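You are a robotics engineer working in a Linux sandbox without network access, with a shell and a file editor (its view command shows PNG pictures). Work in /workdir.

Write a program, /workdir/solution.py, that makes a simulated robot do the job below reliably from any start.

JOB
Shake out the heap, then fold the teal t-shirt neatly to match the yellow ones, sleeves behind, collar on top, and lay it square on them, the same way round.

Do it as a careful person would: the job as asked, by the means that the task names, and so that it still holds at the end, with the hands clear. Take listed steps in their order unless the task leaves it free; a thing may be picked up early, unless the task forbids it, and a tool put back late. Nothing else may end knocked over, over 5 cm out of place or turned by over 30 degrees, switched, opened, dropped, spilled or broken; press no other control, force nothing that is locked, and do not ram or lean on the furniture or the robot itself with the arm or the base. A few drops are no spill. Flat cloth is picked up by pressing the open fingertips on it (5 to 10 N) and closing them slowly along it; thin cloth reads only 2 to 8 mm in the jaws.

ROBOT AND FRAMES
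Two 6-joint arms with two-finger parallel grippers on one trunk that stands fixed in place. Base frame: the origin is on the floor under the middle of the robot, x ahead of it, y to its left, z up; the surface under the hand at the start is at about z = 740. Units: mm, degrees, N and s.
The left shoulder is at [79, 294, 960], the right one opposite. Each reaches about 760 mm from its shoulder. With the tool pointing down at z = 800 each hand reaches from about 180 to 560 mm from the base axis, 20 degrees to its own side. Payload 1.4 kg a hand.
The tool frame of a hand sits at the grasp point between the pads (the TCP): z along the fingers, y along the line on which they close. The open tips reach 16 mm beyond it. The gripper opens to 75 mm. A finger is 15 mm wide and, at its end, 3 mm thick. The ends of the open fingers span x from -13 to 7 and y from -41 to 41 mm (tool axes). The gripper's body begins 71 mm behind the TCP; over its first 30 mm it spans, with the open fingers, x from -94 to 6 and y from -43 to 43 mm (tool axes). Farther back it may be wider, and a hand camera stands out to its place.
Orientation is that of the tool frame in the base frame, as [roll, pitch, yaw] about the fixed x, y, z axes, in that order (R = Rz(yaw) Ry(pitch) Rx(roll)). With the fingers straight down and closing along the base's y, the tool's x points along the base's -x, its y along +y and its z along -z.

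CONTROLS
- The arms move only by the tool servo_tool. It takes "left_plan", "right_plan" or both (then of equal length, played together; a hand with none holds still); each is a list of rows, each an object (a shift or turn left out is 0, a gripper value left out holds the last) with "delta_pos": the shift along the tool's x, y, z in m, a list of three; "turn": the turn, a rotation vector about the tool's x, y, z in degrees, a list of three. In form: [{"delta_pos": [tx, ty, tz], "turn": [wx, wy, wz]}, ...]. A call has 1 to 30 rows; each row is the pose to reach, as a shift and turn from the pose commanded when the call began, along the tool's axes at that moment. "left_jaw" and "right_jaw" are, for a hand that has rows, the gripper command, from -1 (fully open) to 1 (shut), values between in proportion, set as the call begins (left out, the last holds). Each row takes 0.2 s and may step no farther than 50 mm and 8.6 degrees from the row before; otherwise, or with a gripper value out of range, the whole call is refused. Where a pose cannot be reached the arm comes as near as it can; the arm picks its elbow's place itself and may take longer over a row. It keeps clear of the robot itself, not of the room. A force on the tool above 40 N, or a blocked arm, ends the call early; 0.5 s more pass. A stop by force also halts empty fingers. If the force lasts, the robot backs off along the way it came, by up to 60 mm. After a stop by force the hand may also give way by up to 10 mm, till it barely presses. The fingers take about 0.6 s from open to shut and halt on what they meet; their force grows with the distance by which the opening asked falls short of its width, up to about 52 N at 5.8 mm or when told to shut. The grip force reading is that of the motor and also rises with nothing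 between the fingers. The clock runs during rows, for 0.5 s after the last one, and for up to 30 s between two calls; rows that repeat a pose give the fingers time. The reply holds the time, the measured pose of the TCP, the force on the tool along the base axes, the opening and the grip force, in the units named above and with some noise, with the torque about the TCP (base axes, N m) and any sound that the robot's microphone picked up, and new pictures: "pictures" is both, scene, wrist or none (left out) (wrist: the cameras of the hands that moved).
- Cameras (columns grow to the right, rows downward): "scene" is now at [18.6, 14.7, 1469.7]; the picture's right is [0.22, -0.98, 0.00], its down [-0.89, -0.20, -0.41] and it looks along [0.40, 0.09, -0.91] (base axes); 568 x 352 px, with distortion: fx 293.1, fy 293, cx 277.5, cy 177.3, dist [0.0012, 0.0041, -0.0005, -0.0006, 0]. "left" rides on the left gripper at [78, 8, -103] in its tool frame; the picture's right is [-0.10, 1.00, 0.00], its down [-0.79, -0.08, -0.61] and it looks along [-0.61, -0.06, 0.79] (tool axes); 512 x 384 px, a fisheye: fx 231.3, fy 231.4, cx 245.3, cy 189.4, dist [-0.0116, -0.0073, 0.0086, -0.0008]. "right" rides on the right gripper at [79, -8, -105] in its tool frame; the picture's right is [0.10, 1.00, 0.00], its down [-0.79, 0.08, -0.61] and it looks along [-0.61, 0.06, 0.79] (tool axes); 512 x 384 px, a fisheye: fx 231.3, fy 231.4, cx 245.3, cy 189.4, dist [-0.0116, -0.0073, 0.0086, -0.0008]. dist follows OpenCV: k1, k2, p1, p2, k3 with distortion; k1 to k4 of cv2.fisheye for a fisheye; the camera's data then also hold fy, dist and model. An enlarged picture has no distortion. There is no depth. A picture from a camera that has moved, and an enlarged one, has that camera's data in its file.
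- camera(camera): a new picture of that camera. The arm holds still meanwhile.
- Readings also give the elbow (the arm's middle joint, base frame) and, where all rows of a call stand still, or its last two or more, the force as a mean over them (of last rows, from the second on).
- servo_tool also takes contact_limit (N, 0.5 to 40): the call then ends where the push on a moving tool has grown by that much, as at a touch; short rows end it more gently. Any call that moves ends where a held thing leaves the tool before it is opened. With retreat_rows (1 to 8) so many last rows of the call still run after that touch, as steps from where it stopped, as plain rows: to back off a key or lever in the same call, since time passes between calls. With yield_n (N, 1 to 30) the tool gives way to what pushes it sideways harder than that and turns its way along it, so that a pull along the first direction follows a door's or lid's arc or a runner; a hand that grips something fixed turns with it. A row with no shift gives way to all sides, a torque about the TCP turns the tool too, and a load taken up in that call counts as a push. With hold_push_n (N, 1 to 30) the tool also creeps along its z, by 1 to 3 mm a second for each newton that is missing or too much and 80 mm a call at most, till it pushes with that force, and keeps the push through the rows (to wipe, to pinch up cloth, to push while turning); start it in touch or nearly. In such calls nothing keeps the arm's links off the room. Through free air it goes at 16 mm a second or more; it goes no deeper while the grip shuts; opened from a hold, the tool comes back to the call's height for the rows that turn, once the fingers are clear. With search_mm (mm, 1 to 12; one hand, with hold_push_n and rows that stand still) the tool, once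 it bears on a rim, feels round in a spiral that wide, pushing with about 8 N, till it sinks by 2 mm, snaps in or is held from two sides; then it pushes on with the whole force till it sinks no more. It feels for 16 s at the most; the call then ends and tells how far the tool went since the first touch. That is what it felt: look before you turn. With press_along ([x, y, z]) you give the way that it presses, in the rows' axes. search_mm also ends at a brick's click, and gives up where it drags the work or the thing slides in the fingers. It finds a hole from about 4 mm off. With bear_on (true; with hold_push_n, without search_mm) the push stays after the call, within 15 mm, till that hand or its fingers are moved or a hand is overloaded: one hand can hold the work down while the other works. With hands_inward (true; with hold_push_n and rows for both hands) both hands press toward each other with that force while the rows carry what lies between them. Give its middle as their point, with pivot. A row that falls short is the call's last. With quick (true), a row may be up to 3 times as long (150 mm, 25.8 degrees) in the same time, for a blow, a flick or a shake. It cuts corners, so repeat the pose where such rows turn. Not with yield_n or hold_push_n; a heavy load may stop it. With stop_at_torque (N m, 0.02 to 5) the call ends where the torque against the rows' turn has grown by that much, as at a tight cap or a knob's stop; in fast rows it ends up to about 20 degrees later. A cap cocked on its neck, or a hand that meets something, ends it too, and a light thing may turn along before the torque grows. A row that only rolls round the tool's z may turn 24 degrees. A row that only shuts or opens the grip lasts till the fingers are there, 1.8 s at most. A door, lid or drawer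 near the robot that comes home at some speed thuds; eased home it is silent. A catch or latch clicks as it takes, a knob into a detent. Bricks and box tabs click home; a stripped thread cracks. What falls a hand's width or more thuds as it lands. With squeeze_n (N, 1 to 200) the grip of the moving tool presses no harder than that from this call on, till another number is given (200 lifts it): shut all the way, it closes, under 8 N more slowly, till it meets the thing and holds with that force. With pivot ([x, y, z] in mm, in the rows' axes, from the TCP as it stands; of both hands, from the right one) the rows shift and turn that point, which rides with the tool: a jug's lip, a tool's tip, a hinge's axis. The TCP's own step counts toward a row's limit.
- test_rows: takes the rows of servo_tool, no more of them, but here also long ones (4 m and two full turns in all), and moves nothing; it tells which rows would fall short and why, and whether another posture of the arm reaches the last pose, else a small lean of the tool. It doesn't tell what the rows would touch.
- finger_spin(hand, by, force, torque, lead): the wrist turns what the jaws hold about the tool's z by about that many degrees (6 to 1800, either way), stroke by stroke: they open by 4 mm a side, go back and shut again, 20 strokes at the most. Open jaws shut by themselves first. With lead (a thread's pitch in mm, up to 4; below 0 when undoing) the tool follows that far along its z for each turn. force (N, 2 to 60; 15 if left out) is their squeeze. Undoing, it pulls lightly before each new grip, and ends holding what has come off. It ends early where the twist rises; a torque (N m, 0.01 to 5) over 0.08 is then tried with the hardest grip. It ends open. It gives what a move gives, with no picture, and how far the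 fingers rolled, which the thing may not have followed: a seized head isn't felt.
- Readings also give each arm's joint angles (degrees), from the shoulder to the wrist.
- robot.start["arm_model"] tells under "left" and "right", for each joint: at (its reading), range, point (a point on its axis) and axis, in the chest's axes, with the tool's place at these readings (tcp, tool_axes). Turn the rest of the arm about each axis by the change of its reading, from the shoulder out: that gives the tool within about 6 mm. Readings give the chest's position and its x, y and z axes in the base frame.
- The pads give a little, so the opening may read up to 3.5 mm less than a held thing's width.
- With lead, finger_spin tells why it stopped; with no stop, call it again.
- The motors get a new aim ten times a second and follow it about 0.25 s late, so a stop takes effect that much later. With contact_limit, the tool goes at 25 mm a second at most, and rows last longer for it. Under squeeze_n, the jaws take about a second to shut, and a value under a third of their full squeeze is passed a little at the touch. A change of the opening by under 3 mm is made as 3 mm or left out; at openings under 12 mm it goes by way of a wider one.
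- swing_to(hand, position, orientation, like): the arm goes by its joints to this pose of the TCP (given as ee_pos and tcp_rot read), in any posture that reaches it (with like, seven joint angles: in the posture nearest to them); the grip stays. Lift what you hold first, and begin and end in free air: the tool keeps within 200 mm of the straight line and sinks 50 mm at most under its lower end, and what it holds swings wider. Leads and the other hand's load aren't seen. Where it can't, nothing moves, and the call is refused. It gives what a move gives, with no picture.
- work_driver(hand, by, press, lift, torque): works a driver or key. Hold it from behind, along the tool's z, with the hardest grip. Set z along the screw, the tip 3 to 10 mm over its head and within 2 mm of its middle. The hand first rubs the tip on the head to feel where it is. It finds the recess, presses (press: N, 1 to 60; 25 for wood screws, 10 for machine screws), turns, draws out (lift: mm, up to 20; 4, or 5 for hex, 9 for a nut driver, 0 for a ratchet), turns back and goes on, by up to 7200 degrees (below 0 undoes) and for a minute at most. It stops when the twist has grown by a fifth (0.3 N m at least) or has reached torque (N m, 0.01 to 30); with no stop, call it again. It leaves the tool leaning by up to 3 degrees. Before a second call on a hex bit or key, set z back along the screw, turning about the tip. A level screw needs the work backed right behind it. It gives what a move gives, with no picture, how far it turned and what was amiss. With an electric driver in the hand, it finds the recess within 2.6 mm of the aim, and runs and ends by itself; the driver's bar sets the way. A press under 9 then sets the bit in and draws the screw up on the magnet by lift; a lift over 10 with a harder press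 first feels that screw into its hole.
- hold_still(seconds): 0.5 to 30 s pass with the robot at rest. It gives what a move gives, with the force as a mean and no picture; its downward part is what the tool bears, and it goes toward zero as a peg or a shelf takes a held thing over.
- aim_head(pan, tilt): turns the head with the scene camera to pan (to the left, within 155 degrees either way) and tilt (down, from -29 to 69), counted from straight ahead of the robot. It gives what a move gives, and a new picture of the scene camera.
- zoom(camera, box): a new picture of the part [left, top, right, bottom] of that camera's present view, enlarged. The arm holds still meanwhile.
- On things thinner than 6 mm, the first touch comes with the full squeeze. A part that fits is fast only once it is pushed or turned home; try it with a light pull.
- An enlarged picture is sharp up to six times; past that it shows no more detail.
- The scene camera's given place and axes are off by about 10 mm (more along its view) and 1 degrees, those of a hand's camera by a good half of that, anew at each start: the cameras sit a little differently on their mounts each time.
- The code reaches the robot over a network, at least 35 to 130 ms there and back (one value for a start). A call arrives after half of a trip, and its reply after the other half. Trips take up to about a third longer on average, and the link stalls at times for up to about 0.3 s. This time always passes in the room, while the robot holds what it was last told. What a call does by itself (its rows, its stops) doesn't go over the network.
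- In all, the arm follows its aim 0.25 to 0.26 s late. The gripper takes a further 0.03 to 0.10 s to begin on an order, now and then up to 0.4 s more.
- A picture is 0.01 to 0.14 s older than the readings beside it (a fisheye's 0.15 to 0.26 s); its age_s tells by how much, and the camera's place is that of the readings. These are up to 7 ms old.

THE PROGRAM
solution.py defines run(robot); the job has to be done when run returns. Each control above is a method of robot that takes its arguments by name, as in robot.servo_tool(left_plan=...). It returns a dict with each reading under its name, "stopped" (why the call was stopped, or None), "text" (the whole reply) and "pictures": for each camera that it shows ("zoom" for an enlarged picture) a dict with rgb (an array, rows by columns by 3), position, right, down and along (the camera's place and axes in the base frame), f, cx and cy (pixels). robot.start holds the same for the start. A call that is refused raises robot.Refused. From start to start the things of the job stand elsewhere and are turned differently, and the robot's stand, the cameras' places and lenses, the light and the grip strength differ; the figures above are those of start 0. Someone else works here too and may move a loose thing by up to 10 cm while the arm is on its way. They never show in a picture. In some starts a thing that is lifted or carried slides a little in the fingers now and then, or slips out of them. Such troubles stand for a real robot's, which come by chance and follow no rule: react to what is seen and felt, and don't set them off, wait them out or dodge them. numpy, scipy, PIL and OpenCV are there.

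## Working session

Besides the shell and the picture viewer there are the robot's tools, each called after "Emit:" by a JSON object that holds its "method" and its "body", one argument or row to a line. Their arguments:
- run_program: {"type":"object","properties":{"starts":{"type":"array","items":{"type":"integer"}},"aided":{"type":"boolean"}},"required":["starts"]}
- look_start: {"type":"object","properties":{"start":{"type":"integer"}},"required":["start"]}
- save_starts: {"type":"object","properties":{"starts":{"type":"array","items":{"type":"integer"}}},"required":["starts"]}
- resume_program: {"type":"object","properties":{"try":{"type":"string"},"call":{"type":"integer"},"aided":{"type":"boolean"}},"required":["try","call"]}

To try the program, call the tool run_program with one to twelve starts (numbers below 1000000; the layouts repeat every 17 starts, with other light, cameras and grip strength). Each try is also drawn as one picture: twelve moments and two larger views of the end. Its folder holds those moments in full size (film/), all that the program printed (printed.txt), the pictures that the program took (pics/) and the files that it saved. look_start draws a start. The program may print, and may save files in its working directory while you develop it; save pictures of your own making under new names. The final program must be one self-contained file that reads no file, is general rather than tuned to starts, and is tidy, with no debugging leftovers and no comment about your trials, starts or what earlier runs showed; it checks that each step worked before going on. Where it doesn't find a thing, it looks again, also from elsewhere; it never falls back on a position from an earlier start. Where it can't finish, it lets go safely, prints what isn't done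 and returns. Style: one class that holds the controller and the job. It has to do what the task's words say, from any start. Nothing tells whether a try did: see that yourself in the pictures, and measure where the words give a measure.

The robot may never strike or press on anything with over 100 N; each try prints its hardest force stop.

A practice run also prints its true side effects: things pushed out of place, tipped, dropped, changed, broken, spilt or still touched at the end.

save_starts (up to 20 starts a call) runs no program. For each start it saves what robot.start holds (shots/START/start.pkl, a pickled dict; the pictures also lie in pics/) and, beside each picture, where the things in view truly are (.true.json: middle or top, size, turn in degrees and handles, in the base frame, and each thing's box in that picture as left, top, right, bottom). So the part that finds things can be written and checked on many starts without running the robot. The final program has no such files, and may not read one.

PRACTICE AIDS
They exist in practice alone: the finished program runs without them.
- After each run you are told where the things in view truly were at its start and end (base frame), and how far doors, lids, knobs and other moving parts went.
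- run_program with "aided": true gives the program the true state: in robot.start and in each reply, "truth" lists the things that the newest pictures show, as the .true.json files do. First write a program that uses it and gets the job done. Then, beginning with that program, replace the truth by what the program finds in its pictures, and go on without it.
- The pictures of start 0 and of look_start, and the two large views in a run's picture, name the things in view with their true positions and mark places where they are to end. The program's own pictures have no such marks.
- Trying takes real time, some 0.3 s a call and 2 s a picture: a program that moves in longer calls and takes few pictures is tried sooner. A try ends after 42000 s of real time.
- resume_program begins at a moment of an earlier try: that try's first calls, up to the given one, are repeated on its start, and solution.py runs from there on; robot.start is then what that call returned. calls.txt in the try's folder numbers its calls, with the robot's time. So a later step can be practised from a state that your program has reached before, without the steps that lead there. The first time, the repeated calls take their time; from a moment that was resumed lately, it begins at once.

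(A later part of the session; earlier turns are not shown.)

```bash
cd /workdir/f; cat d_cloth.py
```

```text
    # ------------------------------------------------------------------ handling cloth

    def take_aim(self, hand, goal, seen):
        """From just above a goal: that goal as the arm will read it, with the fingertips level.

        seen is the hand's error as its camera shows it, or None; the joints' offsets are learnt from it.
        """
        (tip, rot), model = goal, error_model(hand, *self.measured(hand))
        if seen is None:
            seen = model @ self.offsets[hand]
        else:
            trust = 1 / np.array([3, 3, 3, 0.7, 0.7, 0.7])
            rows = np.vstack([model * trust[:, None], np.diag(1 / JOINT_PLAY)])
            self.offsets[hand] = np.linalg.lstsq(rows, np.r_[seen * trust, np.zeros(6)], rcond=None)[0]
        slope = Rotation.from_rotvec(seen[3:], degrees=True).apply(self.measured(hand)[1][:, 1])[2]
        turn = np.cross(rot[:, 1], UP) * np.clip(rot[2, 1] - slope, -0.07, 0.07)
        level = Rotation.from_rotvec(turn).as_matrix() @ rot
        return tip - seen[:3], level if posture(hand, tip, level[None])[0][0] > 1 else rot

    def press(self, hands, force):
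        """Bear down on what lies just under the hands, in stages; one that meets firm resistance goes no farther."""
        starts = dict(self.command)
        depths = {hand: np.clip(self.measured(hand)[0][2] - starts[hand][0][2], 0, 20) for hand in hands}
        for share in (1 / 3, 2 / 3, 1):
            routes = {}
            for hand, depth in depths.items():
                if length_of(self.reply[hand + "_ft_force"]) < 22:
                    (tip, rot), (shift, turn) = starts[hand], self.give(hand, share * force)
                    routes[hand] = [(tip - share * depth * UP + shift, turn @ rot)]
            if routes:
                self.move(routes, step=10)

    def pinch(self, aims, opening, enough, inward):
        """Press the open fingertips on the cloth and close them along it.

        A hand that doesn't get enough cloth tries again, harder and so much farther inward.
        """
        middle = MAP[self.rim_distance < 0].mean(0)
        for force, least in ((9, enough), (12, THIN), (15, THIN)):
            for rise in (10.0, 2.0):
                routes = {hand: [(tip + rise * UP + (self.command[hand][0] - self.measured(hand)[0]) * [1, 1, 0], rot)]
                          for hand, (tip, rot) in aims.items()}
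                self.move(routes, step=25, opening=opening)
            self.press(aims, force)
            self.holding.update(aims)
            self.jaws(aims, 0)
            sunk = {hand: max(tip[2] - self.measured(hand)[0][2], 0) for hand, (tip, _) in aims.items()}
            self.move({hand: [(tip + 2 * UP, rot)] for hand, (tip, rot) in aims.items()}, step=25)
            aims = {hand: (tip + np.r_[inward * unit(heading(middle - tip[:2])), -sunk[hand]], rot)
                    for hand, (tip, rot) in aims.items() if not self.holds(hand, least)}
            if not aims:
                return
            opening += 8
            self.move({hand: [(tip + 25 * UP, rot)] for hand, (tip, rot) in aims.items()}, opening=opening)
        raise RuntimeError("the fingers closed on nothing")

    def pick_up(self, poses, folded=False):
        """Follow a plan's approach and pinch the cloth where it ends; returns the rest of the plan.

        The rounded rim of folded or heaped cloth doesn't tell where the hands are.
        """
        opening, enough, inward = (60, 3.0, 0) if folded else (30, 1.85, 12)
        self.lifts += 1
        self.move({hand: route[:3] for hand, route in poses.items()}, opening=opening, rest=2, pictures="both")
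        self.head = mounted(self.reply["pictures"]["scene"], self.mounts["scene"])
        if area_of(largest(teal(sample(self.head, at(MAP, CLOTH))) & self.bare)) > 2500:
            raise RuntimeError("the t-shirt was moved while the hands were on their way")
        flat = not folded and self.stack is None and area_of(self.rim_distance < 0) > 0.19 * AREA
        self.pinch({hand: self.take_aim(hand, route[3], self.locate(hand) if flat else None)
                    for hand, route in poses.items()}, opening, enough, inward)
        self.stack = None
        return part(poses, 4, None)

    def check_hold(self):
        if not all(self.holds(hand) for hand in self.holding):
            raise RuntimeError("the cloth slipped out of the fingers")

    def carry(self, poses, step=30):
        self.move({hand: self.as_read(hand, route) for hand, route in poses.items()}, step)
        self.check_hold()

    def let_settle(self):
        """Let the hanging cloth stop swinging before a stroke."""
        self.reply = self.robot.hold_still(seconds=1.5)
        self.check_hold()

    def shake(self, stroke):
        held, drops = {hand: self.command[hand] for hand in self.holding}, (stroke, 0) * 3 + (0,)
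        self.play({hand: [(tip - drop * UP, rot) for drop in drops] for hand, (tip, rot) in held.items()}, quick=True)
        self.check_hold()

    def put_down(self, poses, step=30):
        """Lead the cloth along a plan, let go of it and follow the plan's retreat."""
        self.carry(part(poses, 0, -3), step)
        self.jaws(poses, 35)
        self.holding.clear()
        self.let_go_at = np.mean([self.command[hand][0][:2] for hand in poses], axis=0)
        with suppress(RuntimeError):  # parking takes over where the retreat falls short
            self.move({hand: self.as_read(hand, route[-3:-2]) + route[-2:] for hand, route in poses.items()})
        self.park()

    @staticmethod
    def lay_path(end, course, top):
        """The places and heights through which a grip lays cloth of about this length out behind itself."""
        shares = ((1, 1.03), (0.9, 0.88), (0.62, 0.62), (0.35, 0.37), (0.12, 0.14))
        return [(end - back * top * unit(course), up * top) for back, up in shares] + [(end, 9.0)]

    # ------------------------------------------------------------------ shaking out

    def misplaced(self, points):
        """How far points of the cloth would lie off the table, under the base plate, or on or past the pile."""
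        depth, side = np.moveaxis(points @ self.table_axes, -1, 0)
        along, across = np.moveaxis(to_own(self.pile, points), -1, 0)
        on_pile = np.minimum(PILE_HALF[0] + along, PILE_HALF[1] + across) + 15
        off = [self.table_near + 20 - depth, depth - self.table_far + 20, self.table_right + 35 - side]
        return np.max([*off, 195 - points[..., 0], points[..., 1] - self.home[1] - 150, on_pile], axis=0).clip(0)

    def choose_lay(self, offsets, drape, straight):
        """Where hanging cloth is best laid out: the place where the grips' middle ends, and the course to it.

        drape is the cloth's outline as it hangs (across, down), and offsets are the grips' places across.
        """
        top, cloth = drape[:, 1].max() + 12, np.vstack([drape, (drape + drape.mean(0)) / 2])
        ends = MAP[80:390:12, 140:640:16].reshape(-1, 2)
        options = []
        for course in straight + np.arange(-30, 31, 10.0):
            points = ends[:, None] + (cloth[:, ::-1] * [-1, 1]) @ axes_of(course).T
            cost = 12 * self.misplaced(points).mean(1) + 0.1 * length_of(points.mean(1) - [410, 20])
            for hand, offset in offsets.items():
                for height in (0, top):
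                    tips = ends + axes_of(course) @ [-height, offset]
                    reach = np.interp(height, [250, 420, 540, 570], [640, 570, 440, 380])
                    beyond = [length_of(tips - SHOULDER[hand][:2]) - reach, 5 * (215 - tips[:, 0]),
                              250 - length_of(tips - SHOULDER[OTHER[hand]][:2]),
                              tips @ self.table_axes[:, 0] - self.table_far + 45]
                    cost += 3 * np.max(beyond, axis=0).clip(0) + (height == 0) * self.misplaced(tips)
            options.append((cost.min() + ((course - straight) / 10) ** 2, ends[cost.argmin()], course))
        return min(options, key=lambda option: option[0])[1:]

    def spread(self, drape, sense=1):
        """Lay the hanging cloth out on the free part of the table.

        One hand goes to its other side; two go away from the robot (sense 1) or toward it (-1).
        """
        tips = {hand: self.command[hand][0] + self.error(hand, *self.command[hand]) for hand in sorted(self.holding)}
        middle, first, both = np.mean(list(tips.values()), axis=0), min(tips), len(tips) > 1
        half, straight = length_of(tips[first] - middle), 90 * (1 - sense if both else -SIDE[first])
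        end, course = self.choose_lay({hand: sense * SIDE[hand] * half for hand in tips}, drape * [sense, 1], straight)
        turn = (course - straight) * both
        path = [(place, turn, height) for place, height in self.lay_path(end, course, drape[:, 1].max() + 12)]
        path.insert(0, ((middle[:2] + path[0][0]) / 2, turn / 2, path[0][2]))
        self.lay_loosely(path, half)

    def lay_out(self):
        """Spread the cloth that hangs from one hand, or lower it in a heap while the pile is in the way."""
        if self.pile_away():
            self.lay_loosely([(self.pile[:2] - [50, 280], 0, height) for height in (540, 350, 150, 60)], 0)
        else:
            self.spread(CONE)

    def lay_loosely(self, path, half_span):
        tracks = {hand: self.loose_track(path, SIDE[hand] * half_span) for hand in sorted(self.holding)}
        self.put_down(self.plan({hand: self.retreat(hand, track) for hand, track in tracks.items()}, apart=75)[0])

    @staticmethod
    def loose_track(path, offset):
        """A grip's track, so far to the left of a path of (middle, turn, height), with its orientation left free."""
        return [way(at(middle + offset * unit(turn + 90), height), turn + 90, tilt_play=35, roll_play=35)
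                for middle, turn, height in path]

    def ground(self, seen):
        """Where cloth lies that the head sees in line with a place on the table: there, or nearer on the pile."""
        nearer = seen + (self.head["eye"][:2] - seen) * PILE_HEIGHT / (self.head["eye"][2] - TABLE)
        return at(nearer, PILE_HEIGHT) if outside(PILE, to_own(self.pile, [nearer])) < 8 else at(seen, 0)

    def plan_lift(self, grips, drape, span=0.0):
        """Plan to pinch the cloth at these places and to let it hang in front of the robot, the grips so far apart."""
        first, top = np.mean(list(grips.values()), axis=0), drape[:, 1].max() + 12
        across = grips["left"] - grips["right"] if span else np.zeros(2)
        turn = wrap(heading(across) - 90) if span else 0
        hanging = np.array([400.0, 90.0 * np.mean([SIDE[hand] for hand in grips])])
        path = [(first + (hanging - first) * s, turn * (1 - s), height)
                for s, height in ((0, 90), (0.2, 0.5 * top), (0.6, 0.8 * top), (1, top))]
        tracks = {}
        for hand, grip in grips.items():
            tracks[hand] = self.approach(hand, [way(self.ground(grip), turn + 90, 40 if span else None, roll_play=1),
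                                                *self.loose_track(path[:2], SIDE[hand] * length_of(across) / 2),
                                                *self.loose_track(path[2:], SIDE[hand] * span / 2)])
        return self.plan(tracks, apart=75)

    def lift_and_shake(self, poses):
        self.carry(self.pick_up(poses))
        self.shake(80)

    def let_go(self):
        """Open the jaws and take the hands aside; cloth that is held in the air is first laid out by one hand."""
        aloft = [hand for hand in sorted(self.holding) if self.holds(hand) and self.command[hand][0][2] > TABLE + 70]
        others, self.holding = [hand for hand in HANDS if hand not in aloft[:1]], set(aloft[:1])
        self.jaws(others, 45)
        self.park(hands=others)
        if aloft:
            self.lay_out()

    def print_faces_robot(self):
        """Whether the head sees the print on the t-shirt that hangs between the hands."""
        left, right = (self.command[hand][0] for hand in HANDS)
        self.face((left + right)[:2] * 0.75)
        sheet = np.linspace(left, right, 150) - np.arange(0, left[2] - TABLE, 2.0)[:, None, None] * UP
        rgb = sample(self.enlarge(sheet.reshape(-1, 3)), sheet)
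        cloth = ndimage.binary_closing(teal(rgb), iterations=14)
        return largest(yellow(rgb) & cloth).sum() > 100

    @staticmethod
    def corners_of(cells):
        """Places to pinch just inside the cloth's two ends, and at its corner that lies farthest from their line."""
        points = MAP[cells & (MAP[..., 0] > 195)]
        hull = cv2.convexHull(points.astype(np.float32))[:, 0]
        spans = length_of(hull[:, None] - hull)
        first, second = hull[list(np.unravel_index(spans.argmax(), spans.shape))]
        third = hull[np.abs((hull - first) @ unit(heading(second - first) + 90)).argmax()]
        return [points[length_of(points - tip) < 36].mean(0) for tip in (first, second, third)]

    def draw_out(self, corners):
        """Hang the cloth from a corner other than the last, and lay it out at length; a sleeve or the hem trails."""
        options = []
        for corner in corners:
            for hand in HANDS:
                poses, cost = self.plan_lift({hand: corner}, CONE)
                options.append((cost + 60 * (length_of(corner - self.let_go_at) < 90) + 40 * (hand == "right"), poses))
        self.lift_and_shake(min(options, key=lambda option: option[0])[1])
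        self.lay_out()

    def stretch_out(self, ends):
        """Hang the cloth taut from both ends, which leaves it with a single fold."""
        grips = dict(zip(HANDS, sorted(ends, key=lambda end: -end[1])))
        span = min(length_of(ends[0] - ends[1]) + 80, 490)
        drape = along_outline(np.array([[-span / 2 - 20, 0], [span / 2 + 20, 0], [140, 320], [-140, 320]]), 80)
        self.lift_and_shake(self.plan_lift(grips, drape, span)[0])
        self.spread(drape, -1)

    def corner_gap(self, pose, grips):
        """How far the cloth's visible outline is from the pattern's, near the worst of these points of the pattern."""
        outline = along_outline(PATTERN, 10)
        gaps = np.minimum(np.abs(read_map(self.rim_distance, to_base(pose, outline))), 35)
        gaps *= 1 - read_map(self.hidden.astype(float), to_base(pose, outline))
        return max(gaps[length_of(outline - grip) < 65].mean() for grip in grips)

    def on_cloth(self, places):
        """The nearest places at which both fingertips come down on the cloth."""
        inner = MAP[(self.rim_distance < -16) & (MAP[..., 0] > 205)]
        return np.array([inner[length_of(inner - place).argmin()] for place in places])

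    def change_hands(self, drape, span):
        """Turn the hanging shirt about: lay its held edge down end on, and take each corner with the other hand."""
        top, end = drape[:, 1].max() + 12, np.array([400.0, -25.0])
        path = [(end + [0, left], turn, share * top)
                for left, turn, share in ((35, 45, 1), (85, 90, 0.9), (135, 90, 0.73), (160, 90, 0.55))]
        self.lay_loosely(path + [(place, 90, height) for place, height in self.lay_path(end, -90, 160)], span / 2)
        self.see_cloth()
        grips = self.on_cloth(end + np.outer([span / 2, -span / 2], unit(0)))
        self.lift_and_shake(self.plan_lift(dict(zip(HANDS, grips)), drape, span)[0])

    def open_out(self, pose, face_up, nearly_open):
        """Hang the shirt from its shoulders or its hem, or else from one side, and lay it face up.

        False if none of these edges lies free.
        """
        edges = [(SHOULDER_GRIP * [[1, 1], [1, -1]], 1), (HEM_GRIP * [[1, 1], [1, -1]], -1)]
        if not nearly_open:
            edges += [(np.array([HEM_GRIP, SHOULDER_GRIP]) * [1, side], 0) for side in (1, -1)]
        options = []
        for grips, sense in edges:
            places = self.on_cloth(to_base(pose, grips))
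            gap = max(self.corner_gap(pose, grips), *length_of(places - to_base(pose, grips)) / 1.5)
            span = length_of(places[0] - places[1]) + 10
            for order in (1, -1):
                (left, right), drape = places[::order], drape_from(grips[::order])
                if gap < (35 if face_up and nearly_open else 20) and left[1] > right[1] - 60:
                    poses, cost = self.plan_lift({"left": left, "right": right}, drape, span)
                    detour = not sense or face_up and order < 0
                    if cost < 200:
                        options.append((cost + 8 * gap + 200 * detour, poses, drape, span, sense))
        if options:
            _, poses, drape, span, sense = min(options, key=lambda option: option[0])
            self.lift_and_shake(poses)
            facing = 1 if self.print_faces_robot() else -1
            if facing == -sense:
                self.change_hands(drape, span)
            self.spread(drape, sense or facing)
        return bool(options)

    def lies_open(self, pose, leeway):
        limits = ((HEM_GRIP, 14), (WAIST_GRIP - [40, 0], 9))
        return all(self.corner_gap(pose, grip * [[1, 1], [1, -1]]) < limit + leeway for grip, limit in limits)

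    def clear_pile(self):
        """Take a shirt that has to be folded anew off the pile, and the pile out of the way."""
        if self.stack is not None:
            self.return_pile()
            middle = MAP[self.see_cloth(spot=self.pile[:2])[1]].mean(0)
            self.draw_out(middle + np.array([[65, 50], [65, -50]]) @ axes_of(self.pile[2]).T)
        elif self.pile_away():
            cells = self.see_cloth()[1]
            if area_of(outside(PILE, to_own(self.pile, MAP[cells])) < -10) > 1000:
                self.draw_out(self.corners_of(cells))
        self.return_pile()

    def shake_out(self):
        """Shake the shirt out till it lies open and face up within reach; returns the plan for halving it."""
        self.clear_pile()
        openings, stretched = 0, False
        while self.lifts < MOST_LIFTS:
            rgb, cells, rim = self.see_cloth()
            share = area_of(cells) / AREA
            if share > (0.46 if stretched else 0.66):
                found = self.find_print(rgb, cells)
                pose = self.fit_shirt(rim, *(found or [self.match_outline()]))[0]
                if found and share > 0.79 and self.lies_open(pose, 11 * openings):
                    poses, cost = self.plan_halving(pose)
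                    if cost < 160:
                        return poses
                if openings < 4 and self.open_out(pose, bool(found), share > 0.73):
                    openings, stretched = openings + 1, False
                    continue
            *ends, side_corner = self.corners_of(cells)
            corners = [side_corner] if stretched else ends
            openings, stretched = 0, not stretched and length_of(ends[0] - ends[1]) > 350
            (self.stretch_out if stretched else self.draw_out)(corners)
            self.return_pile()
        raise RuntimeError("the t-shirt would not lie open")
```

```bash
cd /workdir/f; cat e_pile.py g_job.py
```

```text
    # ------------------------------------------------------------------ the pile

    def fit_pile(self, rgb, cells, hidden):
        """The middle of the top yellow shirt and the heading of its collar, and the share of its outline that fits."""
        rim, seen = rim_of(cells, hidden), MAP[cells][::40]
        arcs = [96, 0] - np.arange(48, 78, 2.0)[:, None, None] * unit(np.linspace(-55, 55, 23))

        def misfit(pose, scale):
            beyond = np.maximum(outside(PILE, to_own(pose, seen)) - 10, 0)
            return np.r_[np.arctan(outside(PILE, to_own(pose, rim)) / scale), beyond / 20]

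        def collar(pose):
            shade = np.median(read_map(np.log(rgb[..., 0] + 5.0), arcs @ axes_of(pose[2]).T + pose[:2]), axis=1)
            return ((shade[:-6] + shade[6:]) / 2 - shade[3:-3]).max()

        fits = []
        for angle in range(-180, 180, 45) if self.pile is None else self.pile[2] + np.array([-35, 0, 35]):
            pose = np.r_[seen.mean(0) + 10 * unit(angle), angle]
            for scale in (15.0, 4.0):
                fit = least_squares(misfit, pose, args=(scale,), max_nfev=15)
                pose = fit.x
            fits.append((fit.cost / (len(rim) + 1) - 3 * collar(pose), pose[0], pose[1], wrap(pose[2])))
        pose = np.array(min(fits)[1:])
        return pose, (np.abs(outside(PILE, to_own(pose, rim))) < 6).sum() * 3 * CELL / 700

    def see_pile(self, spot):
        """Find the bare pile, which is expected near a spot."""
        for _ in range(2):
            spot = MAP[self.search("yellow pile", self.pile_cells, PILE_HEIGHT - 4, spot)].mean(0)
            self.park(spot)
            self.face(spot)
            rgb, hidden = self.top_view(spot - 190, spot + 190, PILE_HEIGHT - 4)
            cells = self.pile_cells(rgb)
            pile, share = self.fit_pile(rgb, cells, hidden | teal(rgb)) if cells.any() else (None, 0)
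            if share > 0.4:
                self.pile = pile
                return
        raise RuntimeError("the yellow pile was not seen clearly")

    def see_stack(self, expected):
        """Find the pile by the outline of the t-shirt that lies on it."""
        self.park(expected[:2])
        rim = self.see_cloth(STACK_HEIGHT, expected[:2])[2]

        def misfit(pile, scale):
            gaps = outside(self.stack, to_own(pile, rim))
            return np.r_[np.arctan(gaps / scale), np.maximum(gaps - 10, 0) / 15, (pile - expected) / [25, 25, 10]]

        self.pile = expected
        for scale in (20.0, 5.0):
            self.pile = least_squares(misfit, self.pile, args=(scale,)).x

    def pile_away(self):
        return length_of(self.pile[:2] - self.home[:2]) > 45 or abs(wrap(self.pile[2] - self.home[2])) > 25

    def pile_strayed(self):
        """Whether the head's last picture shows yellow cloth well off the pile's known place."""
        seen = MAP[self.pile_cells(sample(self.head, at(MAP, PILE_HEIGHT - 15)))]
        return area_of(outside(PILE, to_own(self.pile, seen)) > 35) > 1500

    def slide_pile(self, goal):
        """Slide the bare pile with the left hand's open fingertips pressed lightly on its middle."""
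        change = np.r_[goal[:2] - self.pile[:2], 1.15 * wrap(goal[2] - self.pile[2])]
        change[:2] += 22 * unit(heading(change)) + [9, 0]  # the soft arm trails its command
        stages = np.linspace(self.pile, self.pile + change, 2 + int(length_of(change[:2]) / 70))
        track = [way(at(pile[:2] - 5 * unit(pile[2]), PILE_HEIGHT + 1), pile[2], None, 0, 15, 1) for pile in stages]
        poses = self.plan_visit({"left": track})[0]["left"]
        self.move({"left": poses[:3]}, opening=75, pictures="scene")
        self.head = mounted(self.reply["pictures"]["scene"], self.mounts["scene"])
        if self.pile_strayed():
            raise RuntimeError("the pile was moved while the hand was on its way")
        self.move({"left": poses[3:4]}, step=12)
        shift, turn = self.give("left", 7)
        shift -= np.clip(self.measured("left")[0][2] - poses[3][0][2], 0, 10) * UP
        pressed = [(tip + shift, turn @ rot) for tip, rot in poses[3:-3]]
        self.move({"left": pressed[:1]}, step=6)
        self.move({"left": pressed[1:]}, step=22)
        self.pile, tip = goal.copy(), self.measured("left")[0]
        self.move({"left": [(tip + 5 * UP, poses[-4][1]), (tip + 60 * UP, poses[-3][1])]})
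        self.park(goal[:2])
        self.see_pile(goal[:2])

    def undone(self, pile):
        return amiss(pile, self.home) + 3 * cramped(pile)

    def pushes_home(self, pile):
        """For each bend, the pushes from the right, the near and the far side that get the pile nearest home."""
        side, bend = (grid.ravel() for grid in np.meshgrid([90, 0, 180], np.linspace(-1, 1, 31) * MOST_BEND))
        way_home = self.home[:2] + cramped(self.home) * unit(self.home[2]) - pile[..., :2]
        wished = wrap(heading(way_home) - pile[..., 2] - side - bend * length_of(way_home) / 2)
        slant = np.clip(wished, -MOST_SLANT, MOST_SLANT)
        length = np.maximum(length_of(way_home) * np.cos(np.radians(wished - slant)), 8)
        return np.stack(np.broadcast_arrays(side, slant, length, length * bend), -1)

    def effort(self, pile, push):
        """The risk in a push, weighed as mm left undone."""
        side, slant, length, turn = np.moveaxis(push, -1, 0)
        start, end = pile[..., :2] - 155 * unit(pile[..., 2] + side), pushed(pile, push)
        awkward = np.max([length_of(start - SHOULDER["left"][:2]) - 485, 240 - start[..., 0], 2 * cramped(end),
                          (start[..., 1] - 330) * (side == 0),
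                          end[..., :2] @ self.table_axes[:, 0] + 160 - self.table_far], axis=0)
        return 3 + 3 * (side != 90) + 0.02 * length + 0.3 * turn**2 / length + (slant / 5) ** 2 + awkward / 2

    def best_push(self, pile):
        """The first of the one or two pushes that leave the least undone, and how much that is with their effort."""
        grid = np.meshgrid([90, 0, 180], 0, np.arange(20, 400, 15), np.linspace(-1, 1, 13) * MOST_BEND)
        first = np.vstack([np.stack([*grid[:3], grid[2] * grid[3]], -1).reshape(-1, 4), self.pushes_home(pile)])
        between = pushed(pile, first)[:, None]
        second = self.pushes_home(between)
        after_one, after_two = (np.hypot(self.undone(end), 10) for end in (between, pushed(between, second)))
        cost = np.minimum(after_one, after_two + self.effort(between, second)).min(1) + self.effort(pile, first)
        return first[cost.argmin()], cost.min()

    def plan_push(self, push):
        """Plan a push low on the pile's side, with both fingertips of the left hand or else side on with shut jaws."""
        side, slant, length, turn = push
        depth, plans = PILE_HALF[int(side == 90)] + 10, []
        offset = np.clip(-depth * np.tan(np.radians(slant)) - 8000 * np.radians(turn) / length, -50, 50)
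        stages = [(0, 6, 0), *((share, 0, 0) for share in np.linspace(0, 1, 2 + int(length / 35))[1:]), (1, 30, 12)]
        for opening, run_up, height in ((75, 32, 10), (0, 24, 12)):
            track = []
            for share, back, rise in ((0, run_up, 0), *stages):
                pile = pushed(self.pile, push * [1, 1, share * (1 + 8 / length * (not opening)), share])
                tip = at(pile[:2] + axes_of(pile[2] + side) @ [-depth - back, offset], height + rise)
                if opening:
                    track.append(way(tip, pile[2] + side + 180, 3, -15, 8, 4, period=360))
                else:
                    track.append(way(tip, pile[2] + side - 90, 15, 0, 12, 6, period=360, roll=40))
            poses, cost = self.plan_visit({"left": track})
            plans.append((cost + 40 * (not opening), poses["left"], opening))
        return min(plans, key=lambda plan: plan[0])

    def push_pile(self, push):
        """Push the pile by its side, below the t-shirt that lies on it; a long push ends early, for a new look."""
        if push[2] > (200 if push[0] == 90 else 130):
            push = push * [1, 1, 0.6, 0.6]
        cost, poses, opening = self.plan_push(push)
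        if cost > 250:
            raise RuntimeError("the left hand cannot get at the pile's side")
        self.move({"left": self.as_read("left", poses[:3])}, opening=opening)
        for pose in poses[3:-3]:
            self.glide(pose)
        self.move({"left": poses[-3:-2]})
        self.see_stack(pushed(self.pile, push))

    def fetch_pile(self, shirt):
        """Slide the pile next to the halved shirt, where both hands reach it."""
        untouched = self.pile is self.home
        self.see_pile(self.pile[:2])
        if untouched:
            self.home = self.pile
        stage = np.array([445, shirt[1] + 390, 7])
        for _ in range(3):
            if length_of(self.pile[:2] - stage[:2]) > 28 or abs(self.pile[2] - stage[2]) > 8:
                self.slide_pile(stage)
        self.park()

    def return_pile(self):
        for near in (22, 22, 22, 25, 28, 32, 36, 40):
            if self.undone(self.pile) < near or self.stack is None and amiss(self.pile, self.home) < near:
                break
            if self.stack is None:
                self.see_pile(self.pile[:2])
                self.slide_pile(self.home)
                continue
            push, left = self.best_push(self.pile)
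            if left > self.undone(self.pile):
                break
            self.push_pile(push)
        self.park()

    # ------------------------------------------------------------------ folding

    def plan_halving(self, pose):
        """Plan to lift the open shirt along its waist and to lay it down with the lower half underneath."""
        edge = (self.table_right + 120 - 375 * self.table_axes[0, 1]) / self.table_axes[1, 1]
        goal = np.array([375, max(-130, edge - 90), 55, 0, 0])
        first, end = to_base(pose, WAIST_GRIP * [1, 0]), to_base(goal, WAIST_GRIP * [1, 0])
        lay = [(end + back * unit(goal[2]), np.clip(back, 9, 245)) for back in (250, 216, 150, 88, 31, 0)]
        turn = wrap(pose[2] - goal[2])
        path = [(first, turn, height) for height in (70, 170, 280)]
        path += [(first + (lay[0][0] - first) * s, turn * (1 - s), 260) for s in (1 / 3, 2 / 3)]
        path += [(place, 0, height) for place, height in lay]
        tracks = {}
        for hand in HANDS:
            waist = np.linspace(to_base(pose, WAIST_GRIP * [1, SIDE[hand]]), first, 50)
            grip = waist[np.argmax(read_map(self.rim_distance, waist) < -14)]
            tracks[hand] = [way(at(grip, 0), pose[2] + 90, 6, roll_play=1)]
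            for place, turn, height in path:
                across = goal[2] + turn + 90
                tip = at(place + SIDE[hand] * (length_of(grip - first) + 3) * unit(across), height)
                tracks[hand].append(way(tip, across, 12, roll_play=40 if height > 20 else 12))
        return self.plan_visit(tracks)

    def halve(self, poses):
        poses = self.pick_up(poses)
        self.carry(part(poses, 0, 3))
        self.shake(40)
        self.carry(part(poses, 3, 6))
        self.let_settle()
        self.put_down(part(poses, 6, None), step=46)

    def see_halved(self):
        """The shirt's pose and its crease, if it lies halved with its chest on top; else None."""
        rgb, cells, rim = self.see_cloth(2 * CLOTH)
        found = self.find_print(rgb, cells)
        if found is None or not 0.4 < area_of(cells) / AREA < 0.62:
            return None
        pose, gaps, crease = self.fit_shirt(rim, *found, halved=True)
        return (pose, crease) if np.abs(crease - WAIST_GRIP[0] + 4).max() < 22 and gaps.max() < 45 else None

    def plan_laying(self, pose, crease):
        """Plan to lift the halved shirt along its left crease and to lay it to and fro on the pile."""
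        ends = {"right": crease[1] + 20, "left": min(FAR_GRIP, 2 * crease[1] - 28)}  # both take the lower half too
        middle, pile = np.mean(list(ends.values())), self.pile
        first, ahead = to_base(pose, (middle, SIDE_CREASE)), middle - (crease.mean() + SHOULDER_LINE) / 2
        lay = []
        for across, height, share in TO_AND_FRO:
            corner = pile[:2] + axes_of(pile[2]) @ [ahead + LEAD * share, -PILE_HALF[1]]
            place = corner + (across + PILE_HALF[1]) * unit(pile[2] + 90 + TWIST * share)
            lay.append((place, pile[2] + TWIST * share + LAST_TWIST * (1 - share), PILE_HEIGHT + height))
        start, turn = lay[0][0], wrap(lay[0][1] - pose[2])
        path = [(first, pose[2], height) for height in (70, 180, 320)]
        path += [(first + (start - first) * s, pose[2] + turn * s, 380) for s in (1 / 3, 2 / 3)]
        tracks = {}
        for hand, level, first_tilt, tilt, play in (("right", -6, 35, 28, 8), ("left", 1, -12, -5, 12)):
            tracks[hand] = [way(at(to_base(pose, (ends[hand], SIDE_CREASE)), level), pose[2], 8, first_tilt, 3, 1)]
            for place, angle, height in path + lay:
                tip = at(place + (ends[hand] - middle + STRETCH * SIDE[hand]) * unit(angle), height)
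                tracks[hand].append(way(tip, angle, 12, tilt, play, 40 if height > PILE_HEIGHT + 30 else 20))
        return self.plan_visit(tracks)

    def lay_on_pile(self, pose, crease):
        """Lay the halved shirt on the pile so that both of its sides end underneath."""
        poses, cost = self.plan_laying(pose, crease)
        if cost > 250:
            raise RuntimeError("the hands cannot both reach the pile")
        poses = self.pick_up(poses, folded=True)
        for start, stop in ((0, 6), (6, 9)):
            self.carry(part(poses, start, stop))
            self.let_settle()
        self.put_down(part(poses, 9, None))

    def pat_down(self):
        """Press the bulging fold at the near edge of the laid shirt flat, with the left hand's open fingertips."""
        spots = self.pile[:2] + PATS @ axes_of(self.pile[2]).T
        track = [way(at(spot, PILE_HEIGHT + rise), self.pile[2], 6, 0, 12, 2) for spot in spots for rise in (55, 8, 55)]
        poses = self.plan_visit({"left": track})[0]["left"]
        self.move({"left": self.as_read("left", poses[:3])}, opening=75)
        for index, pose in enumerate(poses[3:-3]):
            self.glide(pose)
            if index % 3 == 1:
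                (tip, rot), (shift, turn) = self.command["left"], self.give("left", 6)
                self.move({"left": [(tip + shift, turn @ rot)]}, step=8)
        self.park()

    def inspect(self):
        """Note what is amiss with the t-shirt on the pile."""
        if self.stack is not None:
            self.see_stack(self.pile)
        rgb, cells, rim = self.see_cloth(STACK_HEIGHT, self.pile[:2])
        outline = to_own(self.pile, rim)
        if (np.abs(outline) > PILE_HALF + 45).any():
            self.stack, self.faults = None, ["the t-shirt does not lie folded on the pile"]
            return
        least, low, high, most = np.percentile(outline, [0, 10, 90, 100], axis=0)
        found, collar, skew = self.find_print(rgb, cells), 0, 0
        if found and len(found[1][0]) == len(PRINT):
            collar, skew = to_own(self.pile, to_base(found[0], (SHOULDER_LINE, 0)))[1], wrap(found[0][2] - self.pile[2])
        moon = area_of(yellow(rgb) & ndimage.binary_erosion(cells, iterations=3))
        allowed = [22, 15]  # lengthwise, the collar's tips and the slanting view add to what sticks out
        checks = {
            "the t-shirt is off the pile's edges": np.abs([-least, -low, high, most] - PILE_HALF).max() > 25,
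            "the t-shirt is not the pile's size": np.abs(high - low - 3 - 2 * PILE_HALF).max() > 25,
            "a part of the t-shirt sticks out": (np.maximum(low - least, most - high) > allowed).any(),
            "the t-shirt's chest is not smooth": moon < 0.82 * MOON_AREA,
            "the collar is not square in the middle": abs(collar) > 22 or abs(skew) > 10,
            "the pile has shifted under the t-shirt": self.pile_strayed(),
        }
        self.stack, self.faults = outline[::2], [fault for fault, seen in checks.items() if seen]

    # ------------------------------------------------------------------ the job

    def get_ready(self):
        self.jaws(HANDS, 75)
        for hand in HANDS:
            self.calibrate_hand(hand)
        self.park()
        self.calibrate_head()
        self.find_table()
        self.see_pile(np.array([400.0, 400.0]))
        self.home = self.pile
        self.park()

    def fold_and_lay(self):
        """One go at the job, from however the t-shirt lies."""
        halved = self.see_halved()
        if halved is None:
            self.halve(self.shake_out())
            halved = self.see_halved()
        if halved is not None:
            self.fetch_pile(halved[0])
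            halved = self.see_halved()
        if halved is None:
            raise RuntimeError("the t-shirt does not lie evenly halved")
        self.lay_on_pile(*halved)
        self.pat_down()

    def attempt(self, step, tries=1):
        """Whether a step works within so many tries; after each that fails the hands let go safely."""
        for _ in range(tries):
            try:
                step()
                return True
            except (RuntimeError, self.robot.Refused) as trouble:
                print("Trouble:", trouble)
            for _ in range(3):
                with suppress(RuntimeError, self.robot.Refused):
                    self.let_go()
                    break
        return False

    def job(self):
        if self.attempt(self.get_ready, 2):
            for _ in range(MOST_GOES):
                self.attempt(self.fold_and_lay)
                self.attempt(self.inspect, 2)
                if not self.faults or self.lifts + LIFTS_TO_REFOLD * (self.stack is not None) >= MOST_LIFTS:
                    break
                print("Not yet right:", "; ".join(self.faults))
            if not self.attempt(self.return_pile, 3) or self.pile_away():
                self.faults.append("the pile is not back in its place")
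        print("Not done: " + "; ".join(self.faults) if self.faults else "The t-shirt lies folded on the pile.")


def run(robot):
    ShirtFolder(robot).job()
```

```bash
cd /workdir/f; cat tail.py; cat x31.py; cat o33.py o34.py; cat ../dev/laid.py
```

```text
# ======================================================================= development only
import time, traceback
T0 = time.time()
np.set_printoptions(suppress=True, precision=1, linewidth=200, legacy='1.25')


def note(*a):
    with open('log.txt', 'a') as f:
        print(*a, file=f)


def ang(R):
    a = Rotation.from_matrix(R @ np.diag([-1, 1, -1.])).as_euler('ZYX', degrees=True)
    return '%d/%d/%d' % (round(a[0]), round(-a[1]), round(a[2]))


class Dev(ShirtFolder):
    count, tag, shaking = 0, 'look', True

    def save(self, tag, im):
        self.count += 1
        cv2.imwrite('top%02d_%s.jpg' % (self.count, tag), im)

    def log(self, tag, hands=()):
        o = '%s t=%.1f real=%.0f' % (tag, self.reply['time'], time.time() - T0)
        for h in hands:
            p, R = self.measured(h)
            o += ' | %s p=%s d=%s F=%s w=%.1f' % (h[0], np.round(p).astype(int), np.round(p - self.command[h][0]).astype(int),
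                np.round(self.reply[h + '_ft_force']).astype(int), self.reply[h + '_width'])
        note(o)

    def things(self, word):
        return [t for t in self.reply.get('truth', []) if word in t['name']]

    def snap(self, tag, rgb, pose=None, marks=()):
        im = np.ascontiguousarray(rgb[..., ::-1])
        px = lambda p: np.round(((np.asarray(p) - MAP[0, 0]) / CELL)[..., ::-1] * 8).astype(np.int32)
        if pose is not None:
            cv2.polylines(im, [px(to_base(pose, PATTERN))], True, (0, 0, 255), 1, cv2.LINE_AA, 3)
        for m in marks:
            cv2.circle(im, tuple(int(v) for v in px(m[:2])), 40, (0, 255, 255), 2, cv2.LINE_AA, 3)
        self.save(tag, np.ascontiguousarray(im[::-1, ::-1][50:450, 170:770]))

    def peek(self, tag):
        self.save(tag, self.robot.camera(camera='scene')['pictures']['scene']['rgb'][..., ::-1])

    def play(self, paths, opening=None, **options):
        try:
            super().play(paths, opening, **options)
        finally:
            if self.reply['stopped'] or 'out of reach' in self.reply['text']:
                note('SHORT', self.reply['stopped'], [l for l in self.reply['text'].splitlines() if 'reach' in l])
                self.log('   at', paths)

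    def plan(self, tracks, apart=30):
        poses, cost = super().plan(tracks, apart)
        if len(next(iter(tracks.values()))) > 4:
            note('  plan', round(cost), ' | '.join(h[0] + ' ' + ' '.join(ang(r) for p, r in poses[h][3:]) for h in poses))
        return poses, cost

    def see_cloth(self, height=2.0, spot=AHEAD):
        rgb, cells, rim = super().see_cloth(height, spot)
        self.seen, self.fitted = rgb, None
        self.looks = getattr(self, 'looks', 0) + 1
        cv2.imwrite('raw%02d_%d.png' % (self.looks, height), rgb[..., ::-1])
        note('SEE', self.looks, 'share %.2f' % (area_of(cells) / AREA), 't=%.0f real=%.0f' % (self.reply['time'], time.time() - T0),
             [(t['lies_open'], t['top_z'], np.int32(t['own_corners'])[:, :2].tolist()) for t in self.things('teal')])
        return rgb, cells, rim

    def fit_shirt(self, rim, pose, marks=None, halved=False):
        out = ShirtFolder.fit_shirt(rim, pose, marks, halved)
        self.fitted = out[0]
        note('  FIT', out[0], 'print' if marks else 'outline', 'gaps', np.abs(out[1]).mean().round(1), out[1].max().round(), out[2],
             [round(self.corner_gap(out[0], [g * [1, s]])) for g in (HEM_GRIP, WAIST_GRIP - [50, 0], SHOULDER_GRIP) for s in (1, -1)])
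        return out

    def take_aim(self, hand, goal, seen):
        out = super().take_aim(hand, goal, seen)
        note('  aim', hand[0], seen, 'q', self.offsets[hand], 'shift', goal[0] - out[0])
        return out

    def pick_up(self, poses, folded=False):
        tag = traceback.extract_stack()[-2].name
        tag = traceback.extract_stack()[-3].name if tag == 'lift_and_shake' else tag
        note('OP', tag, {h: p[3][0] for h, p in poses.items()}, {h: ang(p[3][1]) for h, p in poses.items()})
        self.snap(tag, self.seen, self.fitted, [p[3][0] for p in poses.values()])
        out = super().pick_up(poses, folded)
        self.log('  held', poses)
        return out

    def holds(self, hand, least=THIN):
        out = super().holds(hand, least)
        if not out:
            note('  NOT HELD', hand, self.reply[hand + '_width'], least)
        return out

    pressing = None

    def press(self, depths, force):
        self.pressing = list(depths)
        self.log('    press %d' % force, depths)
        try:
            super().press(depths, force)
        finally:
            self.pressing = None

    def move(self, routes, *a, **k):
        super().move(routes, *a, **k)
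        if self.pressing:
            self.log('    stage', self.pressing)

    def carry(self, poses, step=30):
        super().carry(poses, step)
        self.log('  carried', poses)

    def shake(self, stroke):
        if stroke > 60 or self.shaking:
            super().shake(stroke)

    def choose_lay(self, *a):
        out = super().choose_lay(*a)
        note('  lay', out)
        return out

    def print_faces_robot(self):
        out = super().print_faces_robot()
        note('  PRINT faces robot', out)
        self.save('hang%d' % out, self.head['rgb'][..., ::-1])
        return out

    def see_pile(self, spot):
        super().see_pile(spot)
        note('PILE', self.pile, [(t['centre'][:2], t['yaw'] + 90) for t in self.things('yellow')])

    def slide_pile(self, goal):
        note('SLIDE to', goal)
        super().slide_pile(goal)

    def glide(self, goal):
        super().glide(goal)
        p, R = with_joints_turned('left', self.measured('left'), self.offsets['left'])
        note('   glide', np.round(p).astype(int), 'miss', (p - goal[0]).round(), Rotation.from_matrix(R @ goal[1].T).as_rotvec(degrees=True), 'F', np.round(self.reply['left_ft_force']))

    def plan_push(self, push):
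        out = super().plan_push(push)
        note('  push', np.round(push), 'cost', round(out[0]), 'opening', out[2], ang(out[1][5][1]))
        return out

    def see_stack(self, expected):
        super().see_stack(expected)
        note('STACK', self.pile, 'expected', expected, 'home', self.home, [(t['centre'][:2], t['yaw'] + 90) for t in self.things('yellow')])
        self.from_head('home')

    def pile_picture(self, view, height):
        a, b = np.meshgrid(np.arange(165, -165, -0.8), np.arange(150, -150, -0.8), indexing='ij')
        return np.ascontiguousarray(sample(view, at(np.dstack([a, b]) @ axes_of(self.pile[2]).T + self.pile[:2], height))[..., ::-1])

    def from_head(self, tag):
        pile = self.pile
        im = self.pile_picture(self.enlarge(at(pile[:2] + 220 * unit(np.arange(0, 360, 30)), 55)), 55)
        cv2.rectangle(im, (int(55.5 / .8), int(50.5 / .8)), (int(244.5 / .8), int(279.5 / .8)), (0, 0, 255), 1)
        self.save(tag, im)
        slabs = sorted(self.things('yellow'), key=lambda t: -t['centre'][2])
        if slabs:
            pile = np.r_[slabs[0]['centre'][:2], slabs[0]['yaw'] + 90]
        rel = lambda p: np.r_[to_own(pile, p[:2]), p[2] - 782].round().astype(int)
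        for t in self.things('teal'):
            note(tag.upper(), 'centre', rel(t['centre']), 'top', t['top_z'] - 782, 'neck', rel(t['neck']), 'corners', *[rel(c)[:2] for c in t['own_corners']], 'open', t['lies_open'])

    def inspect(self):
        super().inspect()
        if self.stack is not None:
            note('JUDGE', self.faults, 'edges', np.percentile(self.stack, [10, 90], axis=0).T.round().tolist(), 'extremes', np.percentile(self.stack, [0, 100], axis=0).T.round().tolist(), 'pile', self.pile)
            self.from_head('laid')
            if not REDO:
                print('faults', self.faults)
                self.faults = []
        else:
            note('JUDGE', self.faults)

    def let_go(self):
        note('LETGO')
        self.peek('trouble')
        super().let_go()

    def crumple(self, uv, spot, drift=(0, 0)):
        """Make a heap of the flat shirt."""
        rgb, cells, rim = self.see_cloth()
        pose = self.fit_shirt(rim, *self.find_print(rgb, cells))[0]
        grip = to_base(pose, uv)
        hand = 'left' if grip[1] > -50 else 'right'
        spot = np.array(spot, float)
        path = [(grip, 0, 100), ((grip + spot) / 2, 0, 300), (spot, 0, 400), (spot + drift, 0, 250), (spot - drift, 0, 150), (spot, 0, 70)]
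        track = [way(at(grip, 0), 90, roll_play=1), *self.loose_track(path, 0)]
        self.put_down(self.pick_up(self.plan_visit({hand: track})[0]))
        self.let_go_at = np.zeros(2)
        self.lifts = 0


REDO = False


def run(robot):
    global MOST_LIFTS, MOST_GOES, REDO, LIFTS_TO_REFOLD
    MOST_LIFTS, MOST_GOES, REDO, LIFTS_TO_REFOLD = 5, 2, True, 7
    Dev(robot).job()
exec(open('off.py').read())
import sys
rows=[]
c=fake(0); c.table_far=900; c.table_near=100; c.table_right=-400
for fn in sorted(f for r in sys.argv[1:] for f in glob.glob(f'../runs/{r}_start*/log.txt')):
    L=open(fn).read().splitlines(); s=int(fn[17:-8])
    for i,l in enumerate(L):
        if not l.startswith('OP lay_on'): continue
        q={h:np.array(re.search(r'q \[(.*?)\]',m)[1].split(),float) for h,m in zip(('right','left'),L[i+1:i+3])}
        j=[k for k in range(i,len(L)) if L[k].startswith('SEE')][0]
        if not L[j+1].startswith('JUDGE') or 'edges' not in L[j+1]: continue
        pile=np.array(re.search(r'pile \[(.*?)\]$',L[j+1])[1].split(),float)
        rgb=cv2.imread(fn[:-7]+'raw%02d_52.png'%int(L[j].split()[1]))[...,::-1]
        cells=c.cloth_cells(rgb); f=c.find_print(rgb,cells)
        own=to_own(pile,MAP[cells])
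        strip=lambda a,b:own[(own[:,1]>a)&(own[:,1]<b),0]
        l_,r_=strip(72,85),strip(-85,-72)
        if not len(l_) or not len(r_): continue
        e={'right':c.error.__func__(type('o',(),{'offsets':q})(),'right',np.array([350,140,975.]),orient(24,30,40)),'left':c.error.__func__(type('o',(),{'offsets':q})(),'left',np.array([530,210,975.]),orient(24,0,-35))}
        cr=np.array(re.findall(r'\[([^\]]*)\]',[m for m in L[:i] if m.startswith('  FIT')][-1])[1].split(),float)
        st=[m for m in L[i:j] if m.startswith('    stage')]
        zs=[float(x.split()[2])-740 for x in re.findall(r'p=\[(.*?)\]',st[1])] if len(st)>1 else [np.nan]*2
        held=[float(x) for x in re.findall(r'w=([\d.]+)',[m for m in L[i:j] if m.startswith('  held')][0])]
        sh=[float(re.search(r'shift \[(.*?)\]',m)[1].split()[2]) for m in L[i+1:i+3]]
        band=lambda a,b:own[(own[:,0]>a)&(own[:,0]<b),1]
        n_,f_=band(-90,-60),band(50,80)
        rows.append([s%17,s,wrap(f[0][2]-pile[2]) if f else np.nan,l_.min(),r_.min(),l_.max(),r_.max(),*e['right'],*e['left'],*cr,*(np.array(zs)+sh),*held,pile[0],pile[2],any('SHORT' in m for m in L[i:j]),n_.max(),f_.max(),n_.min(),f_.min()])
a=np.array(sorted(rows)); np.save('skew.npy',a)
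print('lay start skew nearL nearR farL farR | eR xyz | eL xyz | crR crL | zR zL | wR wL | px yaw short | Ln Lf Rn Rf')
for r in a: print(' '.join('%5.0f'%v for v in r[:17]),' '.join('%4.1f'%v for v in r[17:19]),' '.join('%4.0f'%v for v in r[19:]))
import numpy as np
np.set_printoptions(suppress=True,precision=2,linewidth=200)
a=np.load('skew.npy')
a=a[a[:,21]==0]
old=np.isnan(a[:,15])*1.
X={'1':np.ones(len(a)),'dz':a[:,9]-a[:,12],'crR':a[:,13]-218,'crL':a[:,14]-218,'wR':a[:,17]-5.2,'px':a[:,19]-448,'old':old}
Y={'skew':np.where(np.abs(a[:,2])<30,a[:,2],np.nan),'nearL':a[:,3],'nearR':a[:,4],'farL':a[:,5],'farR':a[:,6],'Ln':a[:,22],'Lf':a[:,23],'Rn':a[:,24],'Rf':a[:,25]}
A=np.stack(list(X.values()),1); print(list(X),A.std(0),len(a))
for n,y in Y.items():
    ok=~np.isnan(y); b=np.linalg.lstsq(A[ok],y[ok],rcond=None)[0]; r=(y[ok]-A[ok]@b).std(ddof=len(b))
    print('%6s'%n,b,'t',(b/(r*np.sqrt(np.diag(np.linalg.inv(A[ok].T@A[ok]))))).round(1),'res %.1f'%r)
import glob,cv2,numpy as np,sys
ims=[]
for d in sorted(glob.glob('runs/%s_start*'%sys.argv[1])):
    for f in sorted(glob.glob(d+'/*laid*')):
        im=cv2.imread(f); im=cv2.resize(im,(270,297)); cv2.putText(im,d[5:]+f[len(d)+4:len(d)+6],(4,14),0,0.5,(255,255,255),1); ims.append(im)
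while len(ims)%6: ims.append(ims[0]*0)
cv2.imwrite('m1.png',np.vstack([np.hstack(ims[i:i+6]) for i in range(0,len(ims),6)]))
```

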